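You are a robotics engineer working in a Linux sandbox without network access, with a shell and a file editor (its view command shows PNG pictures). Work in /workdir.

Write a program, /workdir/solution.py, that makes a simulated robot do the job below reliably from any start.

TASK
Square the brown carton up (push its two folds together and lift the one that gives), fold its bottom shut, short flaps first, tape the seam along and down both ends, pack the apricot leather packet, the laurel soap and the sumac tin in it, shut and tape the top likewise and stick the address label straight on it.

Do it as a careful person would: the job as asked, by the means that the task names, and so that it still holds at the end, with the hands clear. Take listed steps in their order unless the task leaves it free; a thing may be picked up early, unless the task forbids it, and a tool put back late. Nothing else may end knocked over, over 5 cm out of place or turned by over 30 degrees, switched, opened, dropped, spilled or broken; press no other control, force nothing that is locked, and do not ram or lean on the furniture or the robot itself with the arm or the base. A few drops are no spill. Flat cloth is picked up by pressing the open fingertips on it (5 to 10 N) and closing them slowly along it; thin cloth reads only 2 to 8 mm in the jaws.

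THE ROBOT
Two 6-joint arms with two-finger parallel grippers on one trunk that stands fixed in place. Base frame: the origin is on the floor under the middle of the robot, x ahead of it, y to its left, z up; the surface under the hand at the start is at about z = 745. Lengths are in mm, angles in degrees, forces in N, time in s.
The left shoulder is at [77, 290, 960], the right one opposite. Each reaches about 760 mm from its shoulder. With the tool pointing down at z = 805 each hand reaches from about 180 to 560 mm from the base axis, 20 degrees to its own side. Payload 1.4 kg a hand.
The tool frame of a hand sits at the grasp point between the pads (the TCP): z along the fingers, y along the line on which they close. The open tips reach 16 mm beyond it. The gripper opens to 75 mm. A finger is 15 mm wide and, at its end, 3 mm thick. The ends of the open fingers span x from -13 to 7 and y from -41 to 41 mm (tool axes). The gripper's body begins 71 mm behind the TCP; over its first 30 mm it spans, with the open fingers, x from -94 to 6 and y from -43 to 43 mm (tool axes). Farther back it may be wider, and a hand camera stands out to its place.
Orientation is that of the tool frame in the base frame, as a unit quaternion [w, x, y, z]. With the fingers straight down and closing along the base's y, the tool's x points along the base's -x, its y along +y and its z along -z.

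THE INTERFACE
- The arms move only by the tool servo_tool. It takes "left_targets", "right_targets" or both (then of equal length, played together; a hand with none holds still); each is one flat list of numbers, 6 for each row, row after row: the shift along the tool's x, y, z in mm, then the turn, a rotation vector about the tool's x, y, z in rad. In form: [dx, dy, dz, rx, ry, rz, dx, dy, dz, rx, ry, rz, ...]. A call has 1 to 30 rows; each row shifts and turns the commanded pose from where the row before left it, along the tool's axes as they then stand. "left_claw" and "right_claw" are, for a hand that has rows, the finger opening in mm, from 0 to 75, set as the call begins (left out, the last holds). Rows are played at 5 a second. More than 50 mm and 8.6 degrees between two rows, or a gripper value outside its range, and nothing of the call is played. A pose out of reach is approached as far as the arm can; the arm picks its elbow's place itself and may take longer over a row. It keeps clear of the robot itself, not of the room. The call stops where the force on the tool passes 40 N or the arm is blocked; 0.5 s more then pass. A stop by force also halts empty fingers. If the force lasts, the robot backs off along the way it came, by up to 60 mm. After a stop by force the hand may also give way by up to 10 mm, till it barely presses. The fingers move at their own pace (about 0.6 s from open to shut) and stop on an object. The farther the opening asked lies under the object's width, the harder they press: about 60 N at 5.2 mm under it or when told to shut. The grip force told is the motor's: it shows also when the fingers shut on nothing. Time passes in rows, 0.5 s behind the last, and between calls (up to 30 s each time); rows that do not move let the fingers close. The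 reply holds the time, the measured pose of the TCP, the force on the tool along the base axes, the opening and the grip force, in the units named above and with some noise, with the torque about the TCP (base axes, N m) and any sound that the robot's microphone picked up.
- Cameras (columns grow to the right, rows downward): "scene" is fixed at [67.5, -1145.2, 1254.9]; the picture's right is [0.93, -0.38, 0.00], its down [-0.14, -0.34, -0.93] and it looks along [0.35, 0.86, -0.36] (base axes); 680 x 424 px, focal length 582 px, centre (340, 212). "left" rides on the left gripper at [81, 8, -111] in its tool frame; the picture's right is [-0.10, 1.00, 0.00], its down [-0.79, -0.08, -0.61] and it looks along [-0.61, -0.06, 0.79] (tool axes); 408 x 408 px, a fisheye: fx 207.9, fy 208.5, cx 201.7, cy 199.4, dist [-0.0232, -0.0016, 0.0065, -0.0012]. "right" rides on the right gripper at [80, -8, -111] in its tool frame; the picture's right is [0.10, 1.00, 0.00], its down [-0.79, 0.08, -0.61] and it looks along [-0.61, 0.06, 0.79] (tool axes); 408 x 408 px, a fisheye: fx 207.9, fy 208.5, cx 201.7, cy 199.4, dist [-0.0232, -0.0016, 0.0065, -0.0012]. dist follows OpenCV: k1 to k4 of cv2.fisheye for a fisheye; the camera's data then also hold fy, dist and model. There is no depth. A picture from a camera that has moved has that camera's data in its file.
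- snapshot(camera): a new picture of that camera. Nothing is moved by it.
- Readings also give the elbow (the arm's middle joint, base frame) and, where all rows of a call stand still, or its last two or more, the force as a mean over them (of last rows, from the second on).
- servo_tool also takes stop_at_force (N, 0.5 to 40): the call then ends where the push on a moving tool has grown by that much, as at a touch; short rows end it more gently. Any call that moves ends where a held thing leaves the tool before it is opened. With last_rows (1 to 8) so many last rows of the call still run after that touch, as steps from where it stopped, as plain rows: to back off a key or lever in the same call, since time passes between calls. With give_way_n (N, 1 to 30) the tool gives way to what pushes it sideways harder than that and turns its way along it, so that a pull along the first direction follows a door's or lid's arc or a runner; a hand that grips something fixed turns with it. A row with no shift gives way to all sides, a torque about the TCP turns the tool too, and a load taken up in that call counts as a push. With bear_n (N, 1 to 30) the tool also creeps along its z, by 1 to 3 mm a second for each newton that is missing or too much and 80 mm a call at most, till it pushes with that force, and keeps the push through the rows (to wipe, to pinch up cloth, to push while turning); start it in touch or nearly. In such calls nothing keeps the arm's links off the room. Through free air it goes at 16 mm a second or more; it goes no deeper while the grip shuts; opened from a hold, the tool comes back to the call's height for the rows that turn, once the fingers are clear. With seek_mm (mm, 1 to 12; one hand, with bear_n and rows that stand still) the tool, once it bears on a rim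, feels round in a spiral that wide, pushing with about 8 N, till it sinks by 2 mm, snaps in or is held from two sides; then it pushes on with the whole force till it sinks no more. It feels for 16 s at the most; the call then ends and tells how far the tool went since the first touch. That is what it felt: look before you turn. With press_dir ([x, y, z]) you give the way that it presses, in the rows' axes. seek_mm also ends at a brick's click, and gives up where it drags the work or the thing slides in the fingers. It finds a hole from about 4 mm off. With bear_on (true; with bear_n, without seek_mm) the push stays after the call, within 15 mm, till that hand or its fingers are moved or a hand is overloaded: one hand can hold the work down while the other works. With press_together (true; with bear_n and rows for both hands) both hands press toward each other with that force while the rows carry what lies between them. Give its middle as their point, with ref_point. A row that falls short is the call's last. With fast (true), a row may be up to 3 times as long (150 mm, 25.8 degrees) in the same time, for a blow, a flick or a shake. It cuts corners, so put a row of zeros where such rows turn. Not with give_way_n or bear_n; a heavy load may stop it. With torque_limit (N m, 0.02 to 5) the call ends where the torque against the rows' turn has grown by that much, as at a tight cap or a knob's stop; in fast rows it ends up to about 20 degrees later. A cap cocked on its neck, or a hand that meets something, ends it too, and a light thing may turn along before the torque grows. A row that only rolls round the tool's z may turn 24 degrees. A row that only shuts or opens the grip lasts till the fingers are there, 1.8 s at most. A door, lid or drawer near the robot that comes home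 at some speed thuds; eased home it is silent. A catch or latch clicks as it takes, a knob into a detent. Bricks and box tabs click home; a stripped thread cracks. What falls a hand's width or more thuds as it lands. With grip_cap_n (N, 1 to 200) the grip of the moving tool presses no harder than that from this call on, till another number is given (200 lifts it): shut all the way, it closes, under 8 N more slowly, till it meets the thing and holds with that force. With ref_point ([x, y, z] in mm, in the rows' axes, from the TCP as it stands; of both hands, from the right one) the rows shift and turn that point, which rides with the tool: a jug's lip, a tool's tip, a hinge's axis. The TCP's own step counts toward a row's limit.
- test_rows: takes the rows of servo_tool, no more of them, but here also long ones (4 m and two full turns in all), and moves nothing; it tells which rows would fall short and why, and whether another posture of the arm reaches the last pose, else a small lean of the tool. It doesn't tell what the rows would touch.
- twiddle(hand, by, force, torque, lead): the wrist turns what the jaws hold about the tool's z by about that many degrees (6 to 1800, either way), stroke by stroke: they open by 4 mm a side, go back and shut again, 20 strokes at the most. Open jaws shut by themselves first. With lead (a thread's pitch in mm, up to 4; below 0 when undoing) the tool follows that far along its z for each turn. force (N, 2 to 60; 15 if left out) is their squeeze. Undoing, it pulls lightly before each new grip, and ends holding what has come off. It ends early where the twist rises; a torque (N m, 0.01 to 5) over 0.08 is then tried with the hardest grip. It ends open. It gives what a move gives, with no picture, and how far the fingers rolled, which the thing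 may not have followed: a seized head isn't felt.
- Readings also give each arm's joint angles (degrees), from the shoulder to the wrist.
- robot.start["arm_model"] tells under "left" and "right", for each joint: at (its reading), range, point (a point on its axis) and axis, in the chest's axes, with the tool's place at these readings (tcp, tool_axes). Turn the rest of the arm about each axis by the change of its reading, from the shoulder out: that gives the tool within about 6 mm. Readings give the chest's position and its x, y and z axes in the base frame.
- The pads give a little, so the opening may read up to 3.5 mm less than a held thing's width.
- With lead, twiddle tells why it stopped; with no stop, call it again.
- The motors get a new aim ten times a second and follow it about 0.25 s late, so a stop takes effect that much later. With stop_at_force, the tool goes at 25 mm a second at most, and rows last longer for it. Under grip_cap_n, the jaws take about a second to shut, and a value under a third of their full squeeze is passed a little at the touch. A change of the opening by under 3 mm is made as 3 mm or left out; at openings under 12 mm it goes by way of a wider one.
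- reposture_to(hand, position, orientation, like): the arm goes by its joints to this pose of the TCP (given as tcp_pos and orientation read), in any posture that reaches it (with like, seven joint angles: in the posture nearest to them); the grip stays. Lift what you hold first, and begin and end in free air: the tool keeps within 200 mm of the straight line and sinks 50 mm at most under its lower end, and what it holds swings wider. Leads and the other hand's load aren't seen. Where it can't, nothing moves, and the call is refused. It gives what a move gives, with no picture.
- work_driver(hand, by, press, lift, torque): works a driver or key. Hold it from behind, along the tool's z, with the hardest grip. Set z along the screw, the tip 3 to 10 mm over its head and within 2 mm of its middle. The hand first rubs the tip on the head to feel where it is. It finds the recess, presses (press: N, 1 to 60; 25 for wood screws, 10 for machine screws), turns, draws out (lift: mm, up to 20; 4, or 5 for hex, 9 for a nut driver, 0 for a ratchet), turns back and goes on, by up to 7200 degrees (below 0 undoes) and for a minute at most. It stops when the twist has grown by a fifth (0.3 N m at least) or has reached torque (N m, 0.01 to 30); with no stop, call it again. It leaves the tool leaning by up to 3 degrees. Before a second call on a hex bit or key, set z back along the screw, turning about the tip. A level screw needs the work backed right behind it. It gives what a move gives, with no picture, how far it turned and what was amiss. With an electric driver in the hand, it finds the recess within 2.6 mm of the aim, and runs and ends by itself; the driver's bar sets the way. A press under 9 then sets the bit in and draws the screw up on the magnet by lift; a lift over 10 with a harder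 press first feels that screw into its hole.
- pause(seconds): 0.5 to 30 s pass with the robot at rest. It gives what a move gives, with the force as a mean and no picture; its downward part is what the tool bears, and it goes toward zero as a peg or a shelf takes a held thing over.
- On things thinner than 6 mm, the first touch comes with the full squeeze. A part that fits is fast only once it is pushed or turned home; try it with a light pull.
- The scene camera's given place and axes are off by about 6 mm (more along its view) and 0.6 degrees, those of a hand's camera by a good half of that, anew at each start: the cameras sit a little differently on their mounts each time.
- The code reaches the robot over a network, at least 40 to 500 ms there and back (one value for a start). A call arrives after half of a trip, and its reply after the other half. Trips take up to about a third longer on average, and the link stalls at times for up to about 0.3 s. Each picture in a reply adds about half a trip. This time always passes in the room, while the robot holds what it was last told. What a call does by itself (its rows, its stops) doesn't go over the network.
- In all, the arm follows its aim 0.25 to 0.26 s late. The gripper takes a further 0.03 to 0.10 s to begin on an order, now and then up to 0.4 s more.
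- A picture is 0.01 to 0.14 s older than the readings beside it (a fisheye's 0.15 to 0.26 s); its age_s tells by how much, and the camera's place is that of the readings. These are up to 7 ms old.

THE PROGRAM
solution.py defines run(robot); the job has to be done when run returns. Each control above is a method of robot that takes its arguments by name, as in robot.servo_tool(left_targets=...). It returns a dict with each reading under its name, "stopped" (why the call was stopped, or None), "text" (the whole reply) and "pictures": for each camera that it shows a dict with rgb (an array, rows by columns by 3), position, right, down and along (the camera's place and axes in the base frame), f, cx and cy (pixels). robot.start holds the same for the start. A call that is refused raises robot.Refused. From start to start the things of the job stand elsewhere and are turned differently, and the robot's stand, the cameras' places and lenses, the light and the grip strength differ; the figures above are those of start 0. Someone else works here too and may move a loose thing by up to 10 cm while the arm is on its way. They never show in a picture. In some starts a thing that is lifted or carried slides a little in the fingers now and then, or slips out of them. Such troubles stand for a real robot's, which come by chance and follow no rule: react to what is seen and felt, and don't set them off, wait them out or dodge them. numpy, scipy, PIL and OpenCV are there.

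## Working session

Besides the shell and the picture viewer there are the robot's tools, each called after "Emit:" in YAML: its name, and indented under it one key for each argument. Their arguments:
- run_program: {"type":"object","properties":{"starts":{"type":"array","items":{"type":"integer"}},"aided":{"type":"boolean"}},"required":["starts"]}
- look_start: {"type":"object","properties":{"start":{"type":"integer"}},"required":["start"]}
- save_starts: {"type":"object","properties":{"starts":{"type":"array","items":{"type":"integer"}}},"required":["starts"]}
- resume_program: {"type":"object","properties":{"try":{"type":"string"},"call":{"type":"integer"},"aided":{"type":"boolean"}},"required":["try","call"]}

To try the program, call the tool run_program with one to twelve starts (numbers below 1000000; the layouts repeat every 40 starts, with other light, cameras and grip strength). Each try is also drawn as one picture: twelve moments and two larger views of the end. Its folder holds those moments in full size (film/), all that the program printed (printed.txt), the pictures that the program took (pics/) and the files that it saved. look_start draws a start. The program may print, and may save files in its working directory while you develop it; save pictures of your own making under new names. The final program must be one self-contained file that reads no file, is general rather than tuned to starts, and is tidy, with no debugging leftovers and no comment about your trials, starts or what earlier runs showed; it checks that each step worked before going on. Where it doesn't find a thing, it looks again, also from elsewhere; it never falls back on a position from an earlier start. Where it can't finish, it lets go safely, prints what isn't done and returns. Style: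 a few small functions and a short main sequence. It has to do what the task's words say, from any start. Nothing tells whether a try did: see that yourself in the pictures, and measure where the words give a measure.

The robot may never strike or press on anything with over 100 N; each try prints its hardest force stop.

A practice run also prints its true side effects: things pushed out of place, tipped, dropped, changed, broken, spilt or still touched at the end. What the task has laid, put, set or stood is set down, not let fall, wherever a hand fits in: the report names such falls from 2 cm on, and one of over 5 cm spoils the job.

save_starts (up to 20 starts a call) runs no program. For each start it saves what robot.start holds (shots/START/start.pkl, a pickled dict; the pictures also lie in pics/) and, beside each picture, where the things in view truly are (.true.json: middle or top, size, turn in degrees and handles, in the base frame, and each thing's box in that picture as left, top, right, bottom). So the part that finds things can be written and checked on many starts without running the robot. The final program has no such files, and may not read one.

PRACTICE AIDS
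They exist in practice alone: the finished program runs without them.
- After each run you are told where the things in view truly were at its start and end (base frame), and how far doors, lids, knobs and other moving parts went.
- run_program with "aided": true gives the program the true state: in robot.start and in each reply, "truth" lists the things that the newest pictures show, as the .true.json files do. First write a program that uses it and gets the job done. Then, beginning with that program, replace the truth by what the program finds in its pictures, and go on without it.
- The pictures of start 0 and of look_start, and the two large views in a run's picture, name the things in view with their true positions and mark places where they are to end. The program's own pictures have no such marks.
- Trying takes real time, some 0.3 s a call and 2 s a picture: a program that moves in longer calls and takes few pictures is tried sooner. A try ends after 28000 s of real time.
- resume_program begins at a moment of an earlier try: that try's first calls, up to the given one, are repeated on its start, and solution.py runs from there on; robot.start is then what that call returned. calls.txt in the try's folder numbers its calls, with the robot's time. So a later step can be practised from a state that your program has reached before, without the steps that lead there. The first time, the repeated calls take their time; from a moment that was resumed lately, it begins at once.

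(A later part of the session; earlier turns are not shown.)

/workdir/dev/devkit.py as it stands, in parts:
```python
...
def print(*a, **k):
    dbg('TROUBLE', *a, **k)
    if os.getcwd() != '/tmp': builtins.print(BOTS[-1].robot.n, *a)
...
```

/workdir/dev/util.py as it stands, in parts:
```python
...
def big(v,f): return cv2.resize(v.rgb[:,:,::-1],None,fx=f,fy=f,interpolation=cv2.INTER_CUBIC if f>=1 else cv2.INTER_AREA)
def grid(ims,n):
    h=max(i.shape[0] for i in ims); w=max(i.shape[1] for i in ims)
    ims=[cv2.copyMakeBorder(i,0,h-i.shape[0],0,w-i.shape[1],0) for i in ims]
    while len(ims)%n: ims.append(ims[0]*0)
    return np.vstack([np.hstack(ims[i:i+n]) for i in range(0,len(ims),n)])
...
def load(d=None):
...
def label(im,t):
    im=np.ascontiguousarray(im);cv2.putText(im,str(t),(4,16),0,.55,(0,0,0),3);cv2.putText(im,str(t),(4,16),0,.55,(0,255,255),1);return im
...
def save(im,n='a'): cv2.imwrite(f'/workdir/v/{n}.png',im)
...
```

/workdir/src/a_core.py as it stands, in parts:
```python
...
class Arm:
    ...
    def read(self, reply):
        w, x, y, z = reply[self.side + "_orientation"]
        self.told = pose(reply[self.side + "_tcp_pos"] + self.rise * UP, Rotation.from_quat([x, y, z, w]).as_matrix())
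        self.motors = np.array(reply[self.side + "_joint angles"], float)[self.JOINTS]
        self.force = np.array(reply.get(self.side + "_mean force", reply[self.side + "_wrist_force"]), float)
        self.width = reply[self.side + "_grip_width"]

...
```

```bash
cd /workdir; sed -n 55,84p runs/085_start75/dev.txt | cut -c1-260; echo; sed -n 178,210p runs/085_start51/dev.txt | cut -c1-260; sed -n 305,320p runs/085_start51/dev.txt | cut -c1-260; cat dev/util.py; cat dev/devkit.py
```

```text
     B92 Bb-24 Bt1 C[ 410 -147  876]y13t90 Fb53 Ft-0 L88 Lb95 R88
-13:-9/5 2:-18/3 17:-10/-3 32:-4/-3 47:-1/-4 62:-1/-4 77:3/-5 90:11/-8 90:11/-8 293 free l [ 378.  -55. 1024.] e[ 0. -1. -3.] a0 P[-0.5  0.7  1.1] w50 r [ 408. -161.  926.] e[ 3. -5.  1.] a2 P[-0.3  1.7 -0.6] w70
     B93 Bb43 C[ 412 -155  877]y13t90 Ft1 L87 R87
box [0.428, 0.324, 0.371]
checkpoint 8_fold_long at call 303
303  l [ 321.    7. 1108.] e[-1.  0.  2.] a0 P[ 0.3 -0.1 -0.5] w50 r [ 297. -131. 1105.] e[-0.  0. -1.] a0 P[-0.2 -0.5  0.7] w70
     Bt-0 C[ 412 -154  876]y14t90
gun [ 367.2 -348.4  749.2] 60.0 1.44 0.59
  call 313 STOP stopped in row 2 (right hand): the force on the tool passed its limit at 47 N (the readings are from after the stop); the commanded pose is now the measured one
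TROUBLE tape: a hand has met something
['tape', 'take_gun', 'lift_gun', 'grip_gun', 'settle', 'move', 'play', '<genexpr>', '_spy_send', 'send']
314 trouble l [ 382.  369. 1002.] e[0. 0. 0.] a0 P[0. 0. 0.] w50 r [ 338. -453.  837.] e[0. 0. 0.] a0 P[0. 0. 0.] w50
box [0.432]
gun [ 367.  -348.4  750.3] 60.0 1.44 0.62
  call 339 STOP stopped in row 2 (right hand): the force on the tool passed its limit at 53 N (the readings are from after the stop); the commanded pose is now the measured one
TROUBLE tape: a hand has met something
['tape', 'take_gun', 'lift_gun', 'grip_gun', 'settle', 'move', 'play', '<genexpr>', '_spy_send', 'send']
340 trouble l [ 378.  369. 1003.] e[0. 0. 0.] a0 P[0. 0. 0.] w50 r [ 333. -454.  836.] e[0. 0. 0.] a0 P[0. 0. 0.] w50
box [0.437, 0.438]
gun [ 367.  -348.5  749.5] 60.0 1.44 0.6
  call 365 STOP stopped in row 2 (right hand): the force on the tool passed its limit at 44 N (the readings are from after the stop); the commanded pose is now the measured one
TROUBLE tape: a hand has met something
['tape', 'take_gun', 'lift_gun', 'grip_gun', 'settle', 'move', 'play', '<genexpr>', '_spy_send', 'send']
366 trouble l [ 377.  367. 1001.] e[0. 0. 0.] a0 P[0. 0. 0.] w50 r [ 338. -452.  839.] e[0. 0. 0.] a0 P[0. 0. 0.] w50
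box [0.434, 0.433]
gun [ 366.9 -348.1  749.6] 60.0 1.44 0.61
  call 391 STOP stopped in row 2 (right hand): the force on the tool passed its limit at 52 N (the readings are from after the stop); the commanded pose is now the measured one
TROUBLE tape: a hand has met something
['tape', 'take_gun', 'lift_gun', 'grip_gun', 'settle', 'move', 'play', '<genexpr>', '_spy_send', 'send']
392 trouble l [ 379.  368. 1000.] e[0. 0. 0.] a0 P[0. 0. 0.] w50 r [ 336. -454.  835.] e[0. 0. 0.] a0 P[0. 0. 0.] w50

box [0.5, 0.379, 0.447]
checkpoint 14_fold_long at call 651
651  l [ 357.   12. 1034.] e[-0.  0.  3.] a0 P[ 0.7 -0.4 -1. ] w50 r [ 337. -118. 1029.] e[ 0.  1. -2.] a0 P[-0.6 -0.8  1.7] w71
gun [ 361.  -353.1  750.6] 59.0 1.42 0.62
slid [-0.4 -0.2]
slid [-0.6 -0.4]
677 [138   4  73] [135.5   0.3   3.6] [ 0.4  0.3 -0.5]
678 [138   4  73] [139.6   0.2   4.9] [ 0.2  0.  -0.2]
  call 679 STOP stopped in row 3 (left hand): the force on the tool passed its limit at 62 N (the readings are from after the stop) (forearm on the other arm); the commanded pose is now the measured one
  call 679 heard: rip
TROUBLE tape: a hand has met something
['tape', 'tape_far_end', 'roll', 'move', 'play', '<genexpr>', '_spy_send', 'send']
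680 trouble l [352. -89. 868.] e[0. 0. 0.] a0 P[0. 0. 0.] w75 r [565. -58. 808.] e[0. 0. 0.] a0 P[-0.2 -0.1 -4.1] w22
     B92 Bt85 Ft83 R88 e gun[584 -47 955]y6t88
  call 682 STOP stopped in row 3 (right hand): the force on the tool passed its limit at 40 N (the readings are from after the stop) (forearm on the other arm); the commanded pose is now the measured one
  call 683 heard: snap
slid [-0.2 -1. ]
box [0.345, 0.489]
gun [ 361.5 -348.8  750.6] 59.0 1.42 0.61
slid [-0.2 -0.5]
slid [-0.3  0.3]
729 [138   4  73] [132.4   0.1  -3.6] [-0.4 -0.5  0.9]
  call 730 STOP stopped in row 3 (left hand): the force on the tool passed its limit at 54 N (the readings are from after the stop) (forearm on the other arm); the commanded pose is now the measured one
TROUBLE tape: a hand has met something
['tape', 'tape_far_end', 'roll', 'move', 'play', '<genexpr>', '_spy_send', 'send']
731 trouble l [352. -88. 864.] e[0. 0. 0.] a0 P[0. 0. 0.] w75 r [563. -47. 802.] e[0. 0. 0.] a0 P[-0.2 -0.1 -4.1] w22
     Bt90 Ft90 e gun[580 -38 949]y8t88
slid [0.2 0.1]
box [0.34, 0.479]
gun [ 361.6 -349.6  750.4] 59.0 1.43 0.61
slid [-0.5 -0.3]
slid [-0.4  0.3]
779 [138   4  73] [135.1  -0.3   2.7] [0.2 0.  0. ]
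gun tray [ 468.1 -289.   738.9] 164.0 0.61
checkpoint 20_return_trays at call 962
962  l [ 380.  368. 1004.] e[ 0. -0.  1.] a0 P[ 0.4  0.1 -1. ] w10 r [ 413. -286.  936.] e[-2. -0. -0.] a0 P[-0.3 -0.2  1.4] w21
TROUBLE Done.
view score 1.06 [ 68.  10. 142. -30. 118. -17.]
view score 0.37 [ 21.  74.  26.  49.  18. -93.]
  call 976 STOP stopped in row 23 (right hand): the arm was blocked (hand on something outside); the commanded pose is now the measured one
a hand has met something
view score 1.07 [ 26.  22. 106.  12.  90.  70.]
[{'name': 'address label', 'centre': [453.0, 39.0, 860.0], 'size': [62.0, 100.0, 0.0], 'yaw': -76.0, 'tilt': 0, 'foot_top_z': [859.0, 861.0]}]
import sys,json,glob,os
for _f in sorted(glob.glob('/workdir/src/[a-y]_*.py')): exec(compile(open(_f).read(),_f,'exec'))
import pickle,traceback
dbg=print
np.set_printoptions(precision=1, suppress=True, linewidth=200)
def start(st): return pickle.load(open(f'/workdir/shots/{st%40}/start.pkl','rb'))
def truth(st):
    T={}
    for c in ('scene','left','right'):
        for t in json.load(open(f'/workdir/shots/{st%40}/pics/000_{c}.true.json'))['things']: T[t['name']]=t
    return T
def line(im,v,A,B,f=1,col=(0,255,0)):
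    uv=(v.pixels(np.linspace(A,B,20))+.5)*f-.5
    cv2.polylines(im,[np.round(np.clip(uv,-5000,5000)*16).astype(np.int32)],False,col,1,cv2.LINE_AA,4)
def big(v,f): return cv2.resize(v.rgb[:,:,::-1],None,fx=f,fy=f,interpolation=cv2.INTER_CUBIC if f>=1 else cv2.INTER_AREA)
def grid(ims,n):
    h=max(i.shape[0] for i in ims); w=max(i.shape[1] for i in ims)
    ims=[cv2.copyMakeBorder(i,0,h-i.shape[0],0,w-i.shape[1],0) for i in ims]
    while len(ims)%n: ims.append(ims[0]*0)
    return np.vstack([np.hstack(ims[i:i+n]) for i in range(0,len(ims),n)])
def lastrun(k=-1): return sorted(glob.glob('/workdir/runs/*_start*'),key=lambda s:(int(s.split('/')[-1].split('_')[0]),os.path.getmtime(s)))[k]
def fix_arm(a):
    a.twist = np.zeros((6, 4, 4)); a.twist[:, :3, :3] = np.cross(np.eye(3), a.axis[:, None]); a.twist[:, :3, 3] = np.cross(a.point, a.axis)
    a.load = getattr(a, 'load', []); a.rise = getattr(a, 'rise', 0.); a.tint = getattr(a, 'tint', np.array([.24, .36, 4.58]))
def fakebot(st=14):
    return Robot(type('S',(),dict(start=start(st))))
def load(d=None):
    d=d or lastrun()
    if not d.startswith('/'): d=sorted(glob.glob('/workdir/runs/'+d+'*'))[0]
    L=pickle.load(open(d+'/log.pkl','rb'));arms={}
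    for s in SIDES: arms[s]=Arm.__new__(Arm);arms[s].__dict__.update(L['arms'][s]);fix_arm(arms[s])
    V=[]
    for x in L['views']:
        v=View.__new__(View);v.__dict__.update(x);v.arm=arms.get(x['arm']);v.balls=getattr(v,'balls',[]);v.covered=getattr(v,'covered',[]);V.append(v)
    return V,arms,L['log']
def label(im,t):
    im=np.ascontiguousarray(im);cv2.putText(im,str(t),(4,16),0,.55,(0,0,0),3);cv2.putText(im,str(t),(4,16),0,.55,(0,255,255),1);return im
def ortho(v,B,x0,x1,y0,y1,z,res=.5,step=20):
    X,Y=np.meshgrid(np.arange(x0,x1,res),np.arange(y1,y0,-res))
    im=cv2.remap(np.ascontiguousarray(v.rgb[:,:,::-1]),v.pixels(at(B,np.dstack([X,Y,X*0+z]))).astype(np.float32),None,cv2.INTER_CUBIC)
    for x in range(int(np.ceil(x0/step))*step,x1,step):
        for y in range(int(np.ceil(y0/step))*step,y1,step): cv2.circle(im,(int((x-x0)/res),int((y1-y)/res)),2 if x%100==0 and y%100==0 else 1,(255,255,0),-1)
        cv2.putText(im,str(x),(int((x-x0)/res)-10,10),0,.35,(255,255,255))
    for y in range(int(np.ceil(y0/step))*step,y1,step): cv2.putText(im,str(y),(0,int((y1-y)/res)+4),0,.35,(255,255,255))
    return im
def save(im,n='a'): cv2.imwrite(f'/workdir/v/{n}.png',im)
def sheet(d=None,n=4,crop=(100,60,560,424),f=.8,sel=None,name='a'):
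    V,_,_=load(d);ims=[]
    for v in (V if sel is None else V[sel]):
        if v.arm is None: im=v.rgb[crop[1]:crop[3],crop[0]:crop[2],::-1]
        else: im=v.rgb[:crop[3]-crop[1],:,::-1]
        ims.append(label(cv2.resize(im,None,fx=f,fy=f,interpolation=cv2.INTER_AREA if f<1 else cv2.INTER_CUBIC),f"{v.n} {getattr(v,'tag','')}"))
    save(grid(ims,n),name)
def mosaic(V,x0,x1,y0,y1,z,res=1.,step=50):
    X,Y=np.meshgrid(np.arange(x0,x1,res),np.arange(y1,y0,-res)); st=[]
    for v in V:
        if v.arm is None: continue
        uv=v.pixels(np.dstack([X,Y,X*0+z])).astype(np.float32)
        im=cv2.remap(v.rgb,uv,None,cv2.INTER_CUBIC).astype(np.float32); im[cv2.remap(v.clear(),uv,None,cv2.INTER_NEAREST)==0]=np.nan; st.append(im)
    import warnings; warnings.simplefilter('ignore')
    im=np.nan_to_num(np.nanmedian(np.array(st),0)).astype(np.uint8)[:,:,::-1].copy()
    for x in range(int(np.ceil(x0/step))*step,x1,step):
        for y in range(int(np.ceil(y0/step))*step,y1,step): cv2.circle(im,(int((x-x0)/res),int((y1-y)/res)),1,(255,255,0),-1)
        cv2.putText(im,str(x),(int((x-x0)/res)-10,10),0,.35,(255,255,255))
    for y in range(int(np.ceil(y0/step))*step,y1,step): cv2.putText(im,str(y),(0,int((y1-y)/res)+4),0,.35,(255,255,255))
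    return im
STS=[0,1,5,8,9,11,14,18,21,33,35,37]
def alltruth(st,V=()):
    T=truth(st)
    for v in V:
        for t in v.truth or []: T[t['name']]=t
    if 'label feeder' not in T:
        t=T['address label']; T['label feeder']=dict(t,centre=at(pose(t['centre'],rz(t['yaw'])),[0,33,-38]))
    if 'brown carton' not in T:
        t=T['brown carton inside']; T['brown carton']=dict(t,centre=at(pose(t['top'],rz(t['yaw'])),[0,50,-76]))
    return T

def resurvey(st,run='043'):
    """recalibrates a stored survey with the present model"""
    V,arms,_=load(f'{run}_start{st}'); H=[v for v in V if v.arm][:24]
    for v in H: a=v.arm; v.q=v.motors+a.sag(v.motors)-a.FLEX*(v.aim-v.motors-v.sense*a.DRAG)/a.GIVE-a.LAG*v.sense; v.place()
    n=calibrate(list(arms.values()),H); return H,arms,alltruth(st,V),n
def overlay(v,parts,f=2,col=(0,255,0),im=None):
    im=big(v,f) if im is None else im; P,t=outline(parts); ok=visible(v,P,parts)
    for p in (v.pixels(P[ok])+.5)*f-.5: cv2.circle(im,tuple(np.round(p*16).astype(int).tolist()),14,col,-1,cv2.LINE_AA,4)
    return im

def showfits(run=None,sel=None,f=1.,n=4,maxv=4):
    d=lastrun() if run is None else sorted(glob.glob('/workdir/runs/'+run+'*'))[0]
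    V={v.n:v for v in load(d)[0]}; F=pickle.load(open(d+'/fits.pkl','rb')); ims=[]
    for i in (range(len(F)) if sel is None else sel):
        for k in F[i][0][:maxv]: ims.append(label(overlay(V[k],F[i][1],f)[:int(330*f)],f'{i}:{k}'))
    save(grid(ims,n))
def truebot(st):
    """a robot whose room comes from the truth of a start"""
    g=fakebot(st); T={}
    for d in sorted(glob.glob(f'/workdir/shots/{st%40}/pics/*.true.json')):
        for t in json.load(open(d))['things']: T[t['name']]=t
    P=lambda t,o=(0,0,0):pose([*t.get('centre',t.get('top'))[:2],745],rz(t['yaw']))@pose(o)
    K=dict(carton=P(T['brown carton inside'],[0,50,0]),gun=P(T['red tape gun'],[23,7,0]) if 'red tape gun' in T else P(T['laurel soap'])@pose([0,0,0],rz(86))@pose([87,-120,0]),label=P(T['address label']),soap=P(T['laurel soap']),tin=P(T['sumac tin']),packet=P(T['apricot leather packet']))
    for n,X in K.items(): note(g,n,shifted(X,[-12,0,0]))
    k=g.known
    for n,(_,th,mid,_) in TRAYS.items(): note(g,n,k[th[0]]@pose(mid))
    k['edge']={1:-505,9:-475,11:-475,35:-425,21:-370,37:-370}.get(st%40,-625)
    g.room['stand']=[block(pose([max(K['carton'][0,3]+190,660)-12,K['carton'][1,3]-75,745])@pose([0,0,0],ry(12))@pose([70,0,150]),160,440,330)]
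    g.room['wall']=[block(pose([400,max(470,K['label'][1,3]+120,K['packet'][1,3]+60)+145,1000]),1600,200,1200)]
    for a in g.arm.values(): a.q=np.array(REST,float); a.goal=a.fk(a.q)
    return g

# ---- development only
import pickle, os, time, traceback
np.set_printoptions(precision=1, suppress=True, linewidth=200)
class Spy:
    """counts calls, logs replies"""
    def __init__(s, robot): s.r = robot; s.start = robot.start; s.n = 0; s.log = []; s.last = {}; s.Refused = getattr(robot, 'Refused', Exception)
    def __getattr__(s, name):
        def call(**a):
            r = getattr(s.r, name)(**a); s.n += 1; s.last = r
            s.log.append((s.n, name, {k: v for k, v in r.items() if k != 'pictures'}))
            if r.get('stopped') or 'out of reach' in r['text']: dbg('  call', s.n, 'STOP', r['stopped'] or [l for l in r['text'].split('\n') if 'reach' in l])
            for l in r['text'].split('\n'):
                if 'sound' in l or 'heard' in l or 'microphone' in l: dbg('  call', s.n, l)
            return r
        return call
VIEWS = []
_look = Robot.look
def _spy_look(self, name):
    v = _look(self, name); v.n = self.robot.n; v.name = name; v.truth = self.robot.last.get('truth'); v.hands = {s: a.true() for s, a in self.arm.items()}
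    if v.arm: v.motors, v.sense, v.aim = v.arm.motors, v.arm.sense, v.arm.aim
    VIEWS.append(v); return v
Robot.look = _spy_look
_send = Robot.send
def _spy_send(self, steps, options):
    ok = _send(self, steps, options); self.robot.log[-1][2]['sent'] = {s: a.sent for s, a in self.arm.items()}
    return ok
Robot.send = _spy_send
def view_dict(v):
    d = dict(v.__dict__); d['arm'] = v.arm.side if v.arm else None; return d
def dump(g):
    pickle.dump(dict(views=[view_dict(v) for v in VIEWS], log=g.robot.log, arms={s: a.__dict__ for s, a in g.arm.items()}), open('log.pkl', 'wb'))
def checkpoint(g, name, **state):
    pickle.dump(dict(n=g.robot.n, arms={s: dict(a.__dict__) for s, a in g.arm.items()}, state=state, room=g.room, known=g.known), open(f'ck_{name}.pkl', 'wb'))
    dbg('checkpoint', name, 'at call', g.robot.n)
def fix_arm(a):
    a.twist = np.zeros((6, 4, 4)); a.twist[:, :3, :3] = np.cross(np.eye(3), a.axis[:, None]); a.twist[:, :3, 3] = np.cross(a.point, a.axis)
    a.thing = getattr(a, 'thing', None); a.load = getattr(a, 'load', []); a.rise = getattr(a, 'rise', 0.); a.tint = getattr(a, 'tint', np.array([.24, .36, 4.58]))
def restore(robot, path):
    d = pickle.load(open(path, 'rb')); g = Robot.__new__(Robot); g.robot = Spy(robot); g.robot.n = d['n']; g.reply = robot.start; g.arm = {}; g.heard = ''; g.tries = 0
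    g.room = Robot(robot).room if 'arm_model' in robot.start else Robot(type('S', (), dict(start=pickle.load(open('/workdir/shots/0/start.pkl', 'rb'))))).room
    g.room.update(d.get('room', {})); g.known = d.get('known', {})
    for s in SIDES:
        g.arm[s] = Arm.__new__(Arm); g.arm[s].push = np.zeros(3); g.arm[s].sense = np.zeros(6); g.arm[s].carry(); g.arm[s].__dict__.update(d['arms'][s])
        fix_arm(g.arm[s])
        if 'aim' not in d['arms'][s]: g.arm[s].aim = g.arm[s].aim_for(g.arm[s].row())
    return g, d['state']
def tell(g, tag=''):
    out = [tag]
    for s, a in g.arm.items():
        out.append(f"{s[0]} {a.true()[:3,3].round()} e{(a.true()[:3,3]-a.goal[:3,3]).round()} a{gap(a.true(),a.goal)[1]:.0f} F{a.force.round()} w{a.width:.0f}")
    dbg(g.robot.n, *out)
SHORT = {'back bottom flap': 'Bb', 'front bottom flap': 'Fb', 'left bottom flap': 'Lb', 'right bottom flap': 'Rb', 'back top flap': 'Bt', 'front top flap': 'Ft', 'left top flap': 'Lt', 'right top flap': 'Rt', 'left wall': 'L', 'right wall': 'R', 'back wall': 'B'}
KNOWN = {}
def carton_truth(g, tag=''):
    out = []
    for t in g.robot.last.get('truth') or []:
        KNOWN[t['name']] = t
        n = t['name'].replace('brown carton', '').strip()
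        if n in SHORT: out.append(f"{SHORT[n]}{t['now']:.0f}")
        elif n == '': out.append(f"C{np.array(t['centre']).astype(int)}y{t['yaw']:.0f}t{t.get('tilt')}")
    dbg('   ', tag, *sorted(out))
def snap(g, tag='', cams=('scene',)):
    for c in cams: v = g.look(c); v.tag = tag
    tell(g, tag); carton_truth(g)
def tip_at(g, s, x=-1.0, y=0.0): return at(g.arm[s].true(), [x, y, 16])

def aim(g, side, eye, target, up=(1, 0, 0), off=22):
    """tool pose whose camera is at eye and has the target 'off' degrees above the picture's centre"""
    z = unit(np.subtract(target, eye)); R = axes(z, -np.asarray(up, float)) @ ry(37.6 - off)
    return pose(np.asarray(eye, float) - R @ [81, 8 if side == 'left' else -8, -111], R)
def tell(g, tag=''):
    out = [tag]
    for s, a in g.arm.items():
        if s in QUIET: continue
        out.append(f"{s[0]} {at(a.true(), a.contact).round()} e{(at(a.true(), a.contact)-at(a.goal, a.contact)).round()} a{gap(a.true(),a.goal)[1]:.0f} P{a.felt()} w{a.width:.0f}")
    dbg(g.robot.n, *out)
QUIET = set()
def carton_truth(g, tag='', seen={}):
    out = []
    for t in g.robot.last.get('truth') or []:
        KNOWN[t['name']] = t
        n = t['name'].replace('brown carton', '').strip()
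        if n in SHORT: k, s = SHORT[n], f"{t['now']:.0f}"
        elif n == '' or 'tray' not in n and 'door' not in n and n != 'inside' and 'centre' in t: k, s = n[-5:] or 'C', f"{np.array(t['centre']).astype(int)}y{t.get('yaw',0):.0f}t{t.get('tilt')}"
        else: continue
        if seen.get(k) != s.replace('-0', '0'): out.append(k + s)
        seen[k] = s.replace('-0', '0')
    if out: dbg('   ', tag, *sorted(out))
_fit = fit
def fit(views, model, spread):
    x, q = _fit(views, model, spread); FITS.append(([v.n for v in views], model(x), model(0 * x)))
    if VERBOSE: dbg('      fit', [v.n for v in views][-4:], x, round(q, 2))
    return x, q
FITS = []; VERBOSE = True
_dump = dump
def dump(g):
    _dump(g); pickle.dump(FITS, open('fits.pkl', 'wb'))
def stages(robot, *steps, ck=None, first=0):
    global VERBOSE
    g = restore(robot, f'/workdir/runs/{ck}.pkl')[0] if ck else Robot(Spy(robot)); BOTS.append(g)
    try:
        for k, step in enumerate(steps, first):
            VERBOSE = step is not survey
            if not persist(g, step): print('GAVE UP', step.__name__); break
            checkpoint(g, f'{k}_{step.__name__}'); tell(g); carton_truth(g)
    finally: dump(g)
def best_view(g, side, p, normal, n=6000):
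    """a posture whose camera sees the point p on a surface with this normal"""
    arm = g.arm[side]; lo, hi = arm.limits(); rng = np.random.default_rng(0); sgn = 1 if side == 'left' else -1
    def score(q):
        F = arm.chain(q)[0]; eye = F[:, :3, :3] @ [81, 8 * sgn, -111] + F[:, :3, 3]; d = p - eye; dist = np.linalg.norm(d, axis=1); d /= dist[:, None]
        loc = np.einsum('nij,ni->nj', F[:, :3, :3], d); off = np.degrees(np.arccos(loc @ unit([-.2, 0, .98])))
        return np.minimum(-(d @ normal), .8) / np.maximum(dist, 150) * 200 - np.maximum(off - 18, 0) * .02 - np.maximum(30 - g.clearance(side, q), 0) * .05
    q = rng.uniform(np.maximum(lo + 6, [-60, -50, 25, -80, 0, -115]), np.minimum(hi - 6, [80, 80, 160, 85, 180, 115]), (n, 6)); s = score(q)
    for sc in (10, 6, 3, 2):
        q = np.clip(np.repeat(q[np.argsort(-s)[:10]], 100, 0) + rng.normal(0, sc, (1000, 6)), np.maximum(lo + 6, [-90, -90, 25, -90, -90, -115]), hi - 6); s = score(q)
    dbg('view score', s.max().round(2), q[s.argmax()].round()); return q[s.argmax()]
def inspect(g):
    """pictures of both end walls and the top"""
    B = g.known['box']; g.go('left', REST)
    for side, p, n in (('right', [-114, 0, 10], -B[:3, 0]), ('right', [114, 0, 10], B[:3, 0]), ('right', [0, 0, 59], UP)):
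        try: g.go(side, best_view(g, side, at(B, p), n), hold=2); g.look(side).tag = 'inspect'
        except Trouble as e: dbg(e)
    dbg([t for t in g.robot.last.get('truth') or [] if 'address' in t['name']])
import builtins
_LOG = []
def dbg(*a, **k):
    if os.getcwd() == '/tmp': return builtins.print(*a, **k)
    if not _LOG: _LOG.append(open('dev.txt', 'w'))
    builtins.print(*a, **k, file=_LOG[0], flush=True)
def print(*a, **k):
    dbg('TROUBLE', *a, **k)
    if os.getcwd() != '/tmp': builtins.print(BOTS[-1].robot.n, *a)
BOTS = []
```

```bash
cd /workdir/dev; cat > s42.py <<'E'
exec(open('util.py').read())
V,arms,log=load('085_start75')
ims=[]
for v in V:
    if v.n in (309,314,340):
        print(v.n,v.name)
        ims.append(label(big(v,1.5 if v.arm is None else 1.5),v.n))
save(grid(ims,2))
for n,name,r in log:
    if 309<=n<=316: print(n,name,r['right_tcp_pos'],r['right_joint angles'],r.get('right_elbow'),r['right_wrist_force'],r['right_torque'],r['stopped'])
for n,name,r in log:
    if n==313: print(r['text'][:1500])
E
python3 s42.py
```

```text
309 right
314 scene
340 sceneTraceback (most recent call last):
  File "/workdir/dev/s42.py", line 10, in <module>
    if 309<=n<=316: print(n,name,r['right_tcp_pos'],r['right_joint angles'],r.get('right_elbow'),r['right_wrist_force'],r['right_torque'],r['stopped'])
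                                 ~^^^^^^^^^^^^^^^^^
KeyError: 'right_tcp_pos'
```

View /workdir/v/a.png

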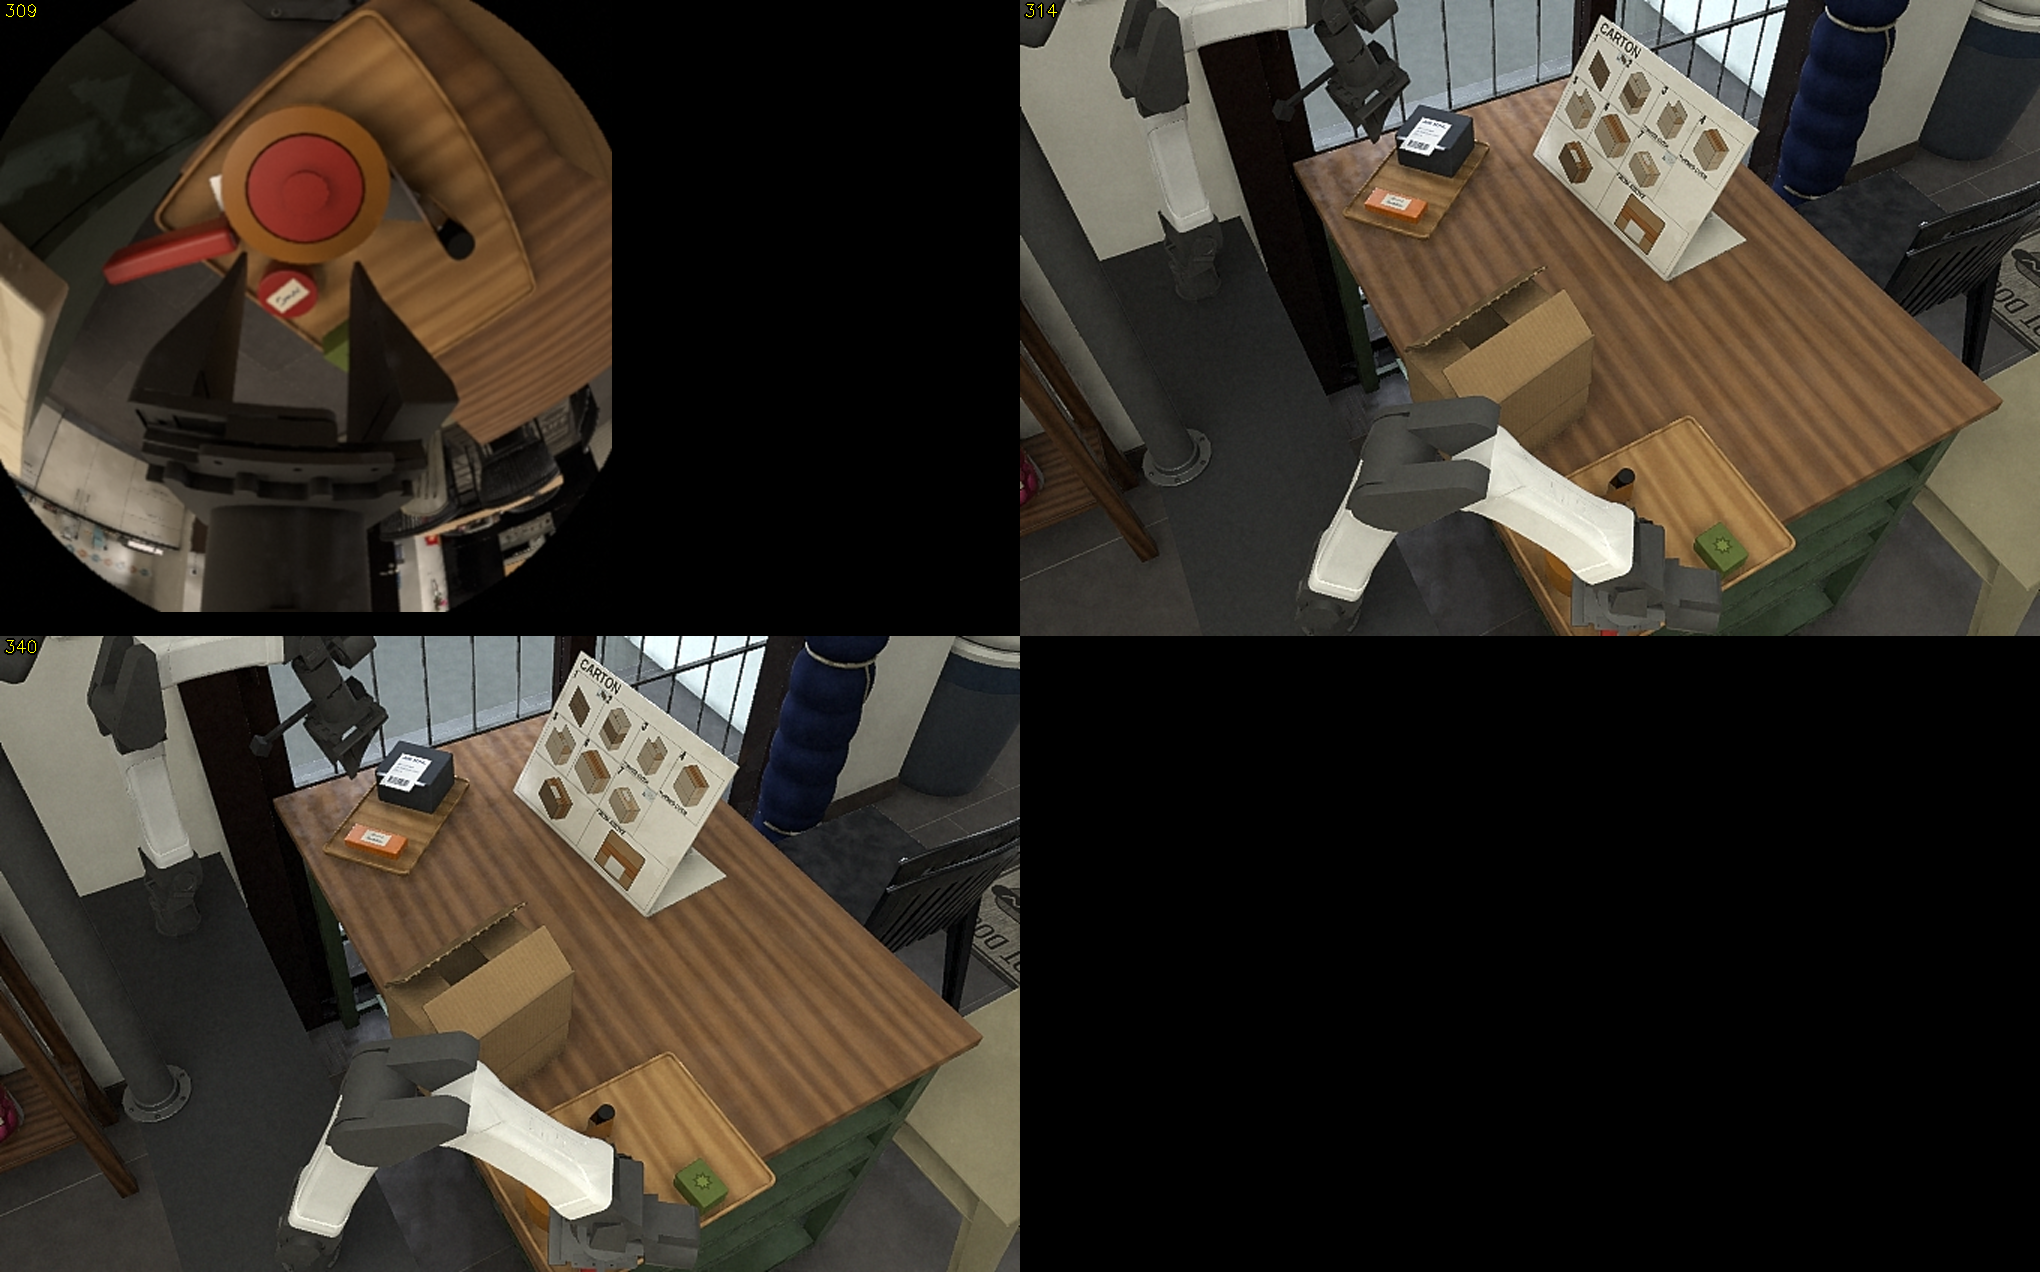

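```bash
cd /workdir/dev; cat > s42.py <<'E'
exec(open('util.py').read())
V,arms,log=load('085_start75')
for n,name,r in log:
    if (304<=n<=316 or 336<=n<=339) and 'right_tcp_pos' in r: print(n,name,r['right_tcp_pos'],r['right_joint angles'],r['right_wrist_force'],r['right_torque'],r['stopped'])
for n,name,r in log:
    if n in (310,311,312,313): print(r['text'][:900]);print()
print(arms['right'].range, arms['right'].offset)
E
python3 s42.py
```

```text
304 servo_tool [304.5, -124.5, 1110.6] [26.4, -14.5, 0.0, 93.7, 67.5, 86.8, 62.8] [-0.6, 0.3, -1.6] [-0.04, -0.04, -0.01] None
305 servo_tool [304.6, -124.6, 1110.7] [26.2, -14.5, 0.0, 93.7, 67.5, 86.5, 62.7] [-1.1, 0.2, -1.5] [0.02, -0.03, -0.02] None
306 servo_tool [397.9, -338.7, 886.3] [-1.8, 22.3, 0.0, 99.1, 55.0, 91.4, -33.5] [1.3, 0.4, -0.1] [0.04, 0.01, -0.05] None
308 servo_tool [393.7, -359.9, 882.3] [-13.5, 22.5, 0.0, 99.5, 54.7, 91.9, 34.6] [0.3, 0.5, 0.3] [-0.01, -0.01, -0.01] None
310 servo_tool [362.2, -453.0, 847.8] [-37.1, 20.0, 0.0, 113.5, 47.2, 54.8, -98.6] [0.8, 0.1, 15.0] [-1.67, 1.01, -0.52] None
311 reposture_to [360.3, -452.7, 844.1] [-36.4, 20.0, 0.0, 114.0, 46.5, 56.5, -98.5] [-1.2, 0.4, 13.9] [-1.2, 0.89, -0.21] None
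312 servo_tool [359.6, -456.8, 836.4] [-36.0, 20.7, 0.0, 114.6, 44.5, 58.7, -97.1] [-0.1, 5.0, 27.6] [-3.26, 1.92, -0.86] None
313 servo_tool [351.1, -457.2, 836.7] [-35.4, 20.2, 0.0, 114.5, 46.1, 61.5, -95.7] [0.2, 0.3, 1.8] [0.02, 0.2, -0.04] stopped in row 2 (right hand): the force on the tool passed its limit at 47 N (the readings are from after the stop); the commanded pose is now the measured one
315 servo_tool [356.3, -456.5, 836.8] [-35.5, 20.4, 0.0, 114.5, 45.3, 60.2, -96.3] [-0.6, 3.1, 6.3] [-0.71, 0.37, -0.18] None
316 servo_tool [334.6, -489.2, 887.4] [-42.3, 18.0, 0.0, 105.2, 61.7, 60.5, -104.6] [0.1, -0.2, -1.0] [-0.02, -0.01, -0.02] None
336 servo_tool [360.7, -453.6, 845.3] [-36.8, 20.0, 0.0, 113.9, 46.6, 56.0, -98.6] [0.4, -2.0, 14.5] [-1.56, 1.09, -0.4] None
337 reposture_to [360.4, -453.4, 844.3] [-36.6, 20.0, 0.0, 114.0, 46.5, 56.4, -98.5] [-4.3, 2.3, 12.9] [-1.45, 0.76, -0.28] None
338 servo_tool [358.5, -456.8, 836.8] [-36.3, 20.4, 0.0, 115.1, 44.4, 58.2, -97.8] [-3.4, 4.0, 26.5] [-2.93, 1.72, -0.65] None
339 servo_tool [346.3, -458.7, 835.6] [-35.3, 20.1, 0.0, 114.8, 46.4, 63.2, -95.6] [0.3, -0.6, 1.5] [-0.01, 0.18, -0.02] stopped in row 2 (right hand): the force on the tool passed its limit at 53 N (the readings are from after the stop); the commanded pose is now the measured one
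time: 654.1
left_tcp_pos: [384.3, 372.4, 1000.9]
left_orientation: [0.17, -0.122, 0.978, 0.006]
left_wrist_force: [0.2, 1.0, 1.0]
left_torque: [0.01, 0.01, 0.01]
left_grip_width: 49.6
left_grasp_force: 0.0
left_joint angles: [-13.4, 4.7, 0.0, 94.7, 61.0, 88.6, 1.0]
left_elbow: [100.9, 310.1, 1222.9]
right_tcp_pos: [362.2, -453.0, 847.8]
right_orientation: [0.277, -0.486, 0.82, 0.119]
right_wrist_force: [0.8, 0.1, 15.0]
right_torque: [-1.67, 1.01, -0.52]
right_grip_width: 49.8
right_grasp_force: 0.0
right_joint angles: [-37.1, 20.0, 0.0, 113.5, 47.2, 54.8, -98.6]
right_elbow: [147.9, -367.0, 1208.0]
right joints allow a turn about the tool's z of: [230.0, -10.0]
chest position: [-0.1, 0.2, 960.0]
chest axes: [[1.0, 0.0, 0.0002], [0.0, 1.0, -0.0004], [-0.0002, 0.0004, 1.0]]

time: 654.9
left_tcp_pos: [384.3, 372.3, 1000.9]
left_orientation: [0.17, -0.122, 0.978, 0.006]
left_wrist_force: [2.3, 1.0, 0.7]
left_torque: [-0.02, 0.02, 0.01]
left_grip_width: 49.6
left_grasp_force: 0.0
left_joint angles: [-13.4, 4.7, 0.0, 94.7, 61.0, 88.6, 1.0]
left_elbow: [100.9, 310.1, 1222.9]
right_tcp_pos: [360.3, -452.7, 844.1]
right_orientation: [0.264, -0.493, 0.821, 0.115]
right_wrist_force: [-1.2, 0.4, 13.9]
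right_torque: [-1.2, 0.89, -0.21]
right_grip_width: 49.8
right_grasp_force: 0.2
right_joint angles: [-36.4, 20.0, 0.0, 114.0, 46.5, 56.5, -98.5]
right_elbow: [149.0, -365.8, 1208.0]
chest position: [-0.0, 0.1, 960.0]
chest axes: [[1.0, 0.0, 0.0001], [0.0, 1.0, -0.0002], [-0.0001, 0.0002, 1.0]]

time: 655.7
left_tcp_pos: [384.3, 372.3, 1000.9]
left_orientation: [0.17, -0.122, 0.978, 0.006]
left_wrist_force: [0.2, 1.3, 0.7]
left_torque: [-0.03, -0.01, 0.0]
left_grip_width: 49.6
left_grasp_force: 0.1
left_joint angles: [-13.4, 4.7, 0.0, 94.7, 61.0, 88.6, 1.0]
left_elbow: [100.9, 310.1, 1222.9]
right_tcp_pos: [359.6, -456.8, 836.4]
right_orientation: [0.248, -0.49, 0.829, 0.105]
right_wrist_force: [-0.1, 5.0, 27.6]
right_torque: [-3.26, 1.92, -0.86]
right_grip_width: 49.8
right_grasp_force: 0.0
right_joint angles: [-36.0, 20.7, 0.0, 114.6, 44.5, 58.7, -97.1]
right_elbow: [152.1, -366.1, 1207.1]
right joints allow a turn about the tool's z of: [230.0, -10.0]
chest position: [-0.4, 0.7, 960.0]
chest axes: [[1.0, 0.0, 0.0003], [0.0, 1.0, -0.0007], [-0.0003, 0.0007, 1.0]]

time: 656.7
left_tcp_pos: [384.3, 372.3, 1000.8]
left_orientation: [0.17, -0.122, 0.978, 0.006]
left_wrist_force: [0.0, -1.3, 0.6]
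left_torque: [0.0, -0.02, -0.04]
left_grip_width: 49.6
left_grasp_force: 0.0
left_joint angles: [-13.4, 4.7, 0.0, 94.7, 61.0, 88.6, 1.0]
left_elbow: [100.9, 310.1, 1222.9]
right_tcp_pos: [351.1, -457.2, 836.7]
right_orientation: [0.221, -0.485, 0.839, 0.109]
right_wrist_force: [0.2, 0.3, 1.8]
right_torque: [0.02, 0.2, -0.04]
right_grip_width: 49.8
right_grasp_force: 0.1
right_joint angles: [-35.4, 20.2, 0.0, 114.5, 46.1, 61.5, -95.7]
right_elbow: [151.1, -364.0, 1208.1]
right joints allow a turn about the tool's z of: [220.0, -20.0]
chest position: [-0.0, 0.0, 960.1]
chest axes: [[1.0, 0.0, 0.0], [0.0, 1.0, -0.0001], [0.0, 0.0001, 1.0]]
stops so far: 1, the hardest at 47 N
stopped in row 2 (right hand): the force on the tool passed its limit at 47 N (the read

[[-148.  173.]
 [ -88.  118.]
 [   2.  175.]
 [ -88.   88.]
 [   2.  178.]
 [-118.  118.]] [-1.5  0.4  0.2  2.4 -1.6 -0.7]
```

```bash
cd /workdir; cat src/d_survey.py src/d_trays.py; cd dev; cat > s42.py <<'E'
exec(open('util.py').read())
V,arms,log=load('085_start75')
H=[v for v in V if v.name=='right'][:20]
save(grid([label(big(v,.9),v.n) for v in H],5))
E
python3 s42.py
```

```text
# ---------------------------------------------------------------- looking

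ITEMS = ("packet", "soap", "tin")
SURVEY = [[0, 9, 99, 72, 90, 0], [2, 33, 68, 78, 90, 80], [10, 23, 91, 58, 125, 32], [5, 0, 112, 26, 135, 80],
          [20, -3, 117, 14, 105, 11], [-8, 12, 104, 44, 90, -20], [38, 22, 88, 58, 97, 38], [36, 14, 96, 52, 80, -55],
          [25, 8, 98, 42, 50, -80], [10, 22, 84, 73, 90, -95], [14, 3, 119, 46, 52, -12], [30, 30, 72, 66, 112, -20]]


def note(bot, name, T):
    """Remembers where a thing lies on the table and keeps the arms off it."""
    bot.known[name] = T = pose([*T[:2, 3], TABLE], T[:3, :3])
    parts = [block(P, *(2 * half[[0, 0, 1]] if len(half) == 2 else 2 * half)) for P, half in PARTS[name]]
    if name == "gun":
        parts.append(block(pose([65, -25, 34], rz(-40)), 100, 40, 52))
    bot.room[name] = [(T @ P, half) for P, half in parts]
    return T


def peek(bot, side, target, distance=270, rolls=(0, 40, -40, 80, -80)):
    """Takes a picture of a place from as steeply above as the hand can get."""
    def ways():
        inward = (0, -45, 45) if side == "left" else (0, 45, -45)
        for aside, far, tilt, roll in itertools.product(inward, (1, 1.25, 1.5), (0, 15, 30, 45), rolls):
            R = hand(bot.arm[side].bearing(target) + aside, tilt, roll)
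            yield [pose(target - R @ (far * distance * unit([-0.26, 0, 0.96]) + [81, 0, -111]), R)]

    bot.go(side, bot.choose(side, ways(), enough=30, least=15)[0], hold=2)
    return bot.look(side)


def look_round(bot, target):
    """Takes two pictures of a place with each hand."""
    views = []
    for side in SIDES:
        if bot.apart(side, bot.arm[side].q)[0] < 120:
            bot.go(other(side), REST)
        views += [peek(bot, side, target, 330, rolls) for rolls in ((70, 50), (-70, -50))]
    return views


def see(bot, side, name):
    """Finds a thing where it was last seen, or else from farther off and round about that place."""
    last, parts = bot.known[name], PARTS[name]
    aim = last[:3, 3] + [max((outline(parts)[0] @ last[0, :3]).max() - 110, 0), 0, 0]
    for far, by in ((260, (0, 0, 0)), (340, (-70, 0, 0)), (340, (0, 150, 0)), (340, (0, -150, 0))):
        try:
            views = [peek(bot, side, aim + by, far, rolls) for rolls in ((40, 20, 0), (-40, -20, 0))]
        except Trouble:
            continue
        T, score, quality = find(views, name, near=last[:2, 3], reach=(far, far))
        if gap(last, T)[0] < 15:
            T, quality = max((T, quality), locate(views, last, parts), key=lambda pair: pair[1])
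        dbg(name, T[:3, 3], heading(T[:3, 0]).round(), round(score, 2), round(quality, 2))
        if score > 0.75 and quality > 0.45:
            return note(bot, name, T)
    raise Trouble(f"the {name} is not to be seen")


def survey(bot):
    """Looks over the table from many postures, calibrates the arms on these views and finds the things."""
    views, aside = [], np.array([-6, 0, 0, 0, 0, 8]) * bot.tries
    for k in range(len(SURVEY)):
        bot.swing(left=SURVEY[k - 4] + aside, right=SURVEY[k] + aside, hold=2)
        views += [bot.look(side) for side in SIDES]
    if calibrate(list(bot.arm.values()), views) < 300:
        raise Trouble("the cameras' pictures do not agree")
    for arm in bot.arm.values():
        learn_tint(arm, views)
    found = {name: find(views, name) for name in THINGS}
    dbg({name: np.round(f[1:], 2).tolist() for name, f in found.items()})
    for name, (_, score, _) in found.items():
        if score < 0.4:
            raise Trouble(f"the {name} is not to be seen")
    level = np.median([T[2, 3] for T, _, _ in found.values()])
    for arm in bot.arm.values():
        arm.lift(TABLE - level)
    for view in views:
        view.place()
    for name, (T, _, _) in found.items():
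        note(bot, name, T)
    survey_room(bot, views)


def survey_room(bot, views):
    """Notes the trays, the stand with the instructions, the table's right edge and the wall beyond its left one."""
    for name, (_, things, middle, _) in TRAYS.items():
        note(bot, name, locate(views, bot.known[things[0]] @ pose(middle), PARTS[name], (5, 5, 2, 3))[0])
    stand = spot(views, TABLE + 15, STAND, range(-36, 37, 6), near=(690, 0), reach=(170, 450))[1]
    bot.room["stand"] = [block(stand @ pose([0, 0, 0], ry(12)) @ pose([70, 0, 150]), 160, 440, 330)]
    ys = np.arange(-900, 1000, 4)
    wood = colours(plan_view(views, pose(TABLE * UP), range(330, 700, 8), ys))["wood"].mean(0)
    bot.known["edge"] = ys[np.convolve(wood, np.ones(1090 // 4), "valid").argmax()]
    bot.room["wall"] = [block(pose([400, bot.known["edge"] + 1090 + 145, 1000]), 1600, 200, 1200)]
    dbg("edge", bot.known["edge"])


# ---------------------------------------------------------------- making room

def rim_grips(name):
    """Poses of a hand that pinches a tray's rim, in the tray's frame; those near the middle of a side come first."""
    size = TRAYS[name][3]
    for along, tilt, about, flip in itertools.product((0, 30, -30, 70, -70, 105, -105), (0, 22, 40),
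                                                      (0, 90, 180, 270), (0, 180)):
        length, width = size[::-1] if about % 180 else size
        if abs(along) < length / 2 - 25:
            yield pose(R=rz(about)) @ tip([along, width / 2 - 3, 5], hand(flip, tilt), x=3 * (tilt > 0))


def drag_tray(bot, name, to):
    """Pinches a tray's rim, slides the tray with the things on it, and looks where it got to."""
    def ways():
        for grip in rim_grips(name):
            lever = np.cross((T @ grip)[:3, 3] - T[:3, 3], way)[2]
            if abs(lever) < 115 and (T @ grip)[1, 3] > bot.known["edge"] + 10:
                if bot.ease(side, [to @ grip, back(to @ grip, 60)], set(bot.room) - {"trunk", "wall"}) > 10:
                    yield [back(T @ grip, 60), T @ grip]

    (side, things, _, _), T = TRAYS[name], bot.known[name]
    way = unit(to[:3, 3] - T[:3, 3])
    bot.go(other(side), REST)
    bot.grip(side, 18)
    above, grip = bot.choose(side, ways(), (name, "table"), enough=4, least=-6)
    dbg("rim", at(inv(T), grip[:3, 3]), (inv(T) @ grip)[:3, 2])
    bot.go(side, above)
    bot.settle(side, back(grip, 25))
    bot.move(**{side: grip, side + "_push": -UP}, speed=30, hold=2)
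    if not 2 < bot.grip(side, 0, 5) < 12:
        raise Trouble(f"the {name}'s rim is not between the fingers")
    bot.arm[side].carry(name)
    snap(bot, "rim")
    end = to @ inv(T) @ grip
    bot.move(**{side: blend(grip, end, 0.1), side + "_push": 3 * way}, speed=20)
    bot.move(**{side: end}, speed=30, spin=6, hold=3)
    snap(bot, "slid")
    bot.move(**{side: end @ inv(bot.arm[side].true()) @ end}, speed=30, spin=6, hold=3)
    guess = bot.arm[side].true() @ inv(grip) @ T
    snap(bot, "slid")
    let_go(bot, side, 18)
    guess = pose([*guess[:2, 3], TABLE], rz(heading(guess[:3, 0])))
    note_tray(bot, name, guess)
    see_tray(bot, name)


def note_tray(bot, name, T):
    shift = pose([*T[:2, 3], TABLE], T[:3, :3]) @ inv(bot.known[name])
    for thing in {name, *TRAYS[name][1]} & set(bot.room):
        note(bot, thing, shift @ bot.known[thing])


def see_tray(bot, name):
    T = bot.known[name]
    views = [peek(bot, TRAYS[name][0], T[:3, 3], 320, rolls) for rolls in ((40, 20, 0), (-40, -20, 0))]
    T, quality = search(views, T, PARTS[name])
    dbg(name, T[:3, 3], heading(T[:3, 0]).round(), round(quality, 2))
    if quality < 0.3:
        raise Trouble(f"the {name} is not to be seen")
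    note_tray(bot, name, T)


def bring_tray(bot, name, to):
    for _ in range(3):
        far, askew = gap(bot.known[name], to)
        if far < 15 and askew < 6:
            return
        drag_tray(bot, name, to)
    raise Trouble(f"the {name} does not slide")


def make_room(bot):
    """Slides the gun's tray out of the working place, and the other one nearer if the packet is out of reach."""
    known = bot.known
    if "moves" not in known:
        known["moves"], T = {}, known["gun tray"]
        if at(T, outline(PARTS["gun tray"])[0])[:, 1].max() > -190:
            square = rz(180 * round(heading(T[:3, 0]) / 180))
            known["moves"]["gun tray"] = T, pose([min(T[0, 3], 470), max(-345, known["edge"] + 55), TABLE], square)
        beyond = np.linalg.norm(known["packet"][:2, 3] - [60, 300]) - 520
        if beyond > 25:
            known["moves"]["label tray"] = known["label tray"], shifted(known["label tray"], [-1.1 * beyond, 0, 0])
    for name, (_, to) in known["moves"].items():
        if bot.tries:
            see_tray(bot, name)
        bring_tray(bot, name, to)


def push_carton_aside(bot):
    """Pushes the carton to the left with two fingertips, till it is clear of where the gun's tray belongs."""
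    if "box" not in bot.known or "gun tray" not in bot.known["moves"]:
        return
    B, home = bot.known["box"], bot.known["moves"]["gun tray"][0]
    way = at(home, outline(PARTS["gun tray"])[0])[:, 1].max() + 15 - outline(bot.room["carton"])[0][:, 1].min()
    if way > 0:
        start, by = backstop(B), (way + 12) * B[:3, 1] / B[1, 1]
        bot.meet(REST, shifted(start, -25 * B[:3, 1]), (None, 70))
        bot.move(right=[start, shifted(start, by)], speed=40, hold=2)
        bot.move(right=shifted(start, by - 30 * B[:3, 1]))
        note_box(bot, shifted(B, by), bot.known["upper"])
        see_box(bot)


def return_trays(bot):
    for name, (home, _) in bot.known.get("moves", {}).items():
        see_tray(bot, name)
        bring_tray(bot, name, home)
```

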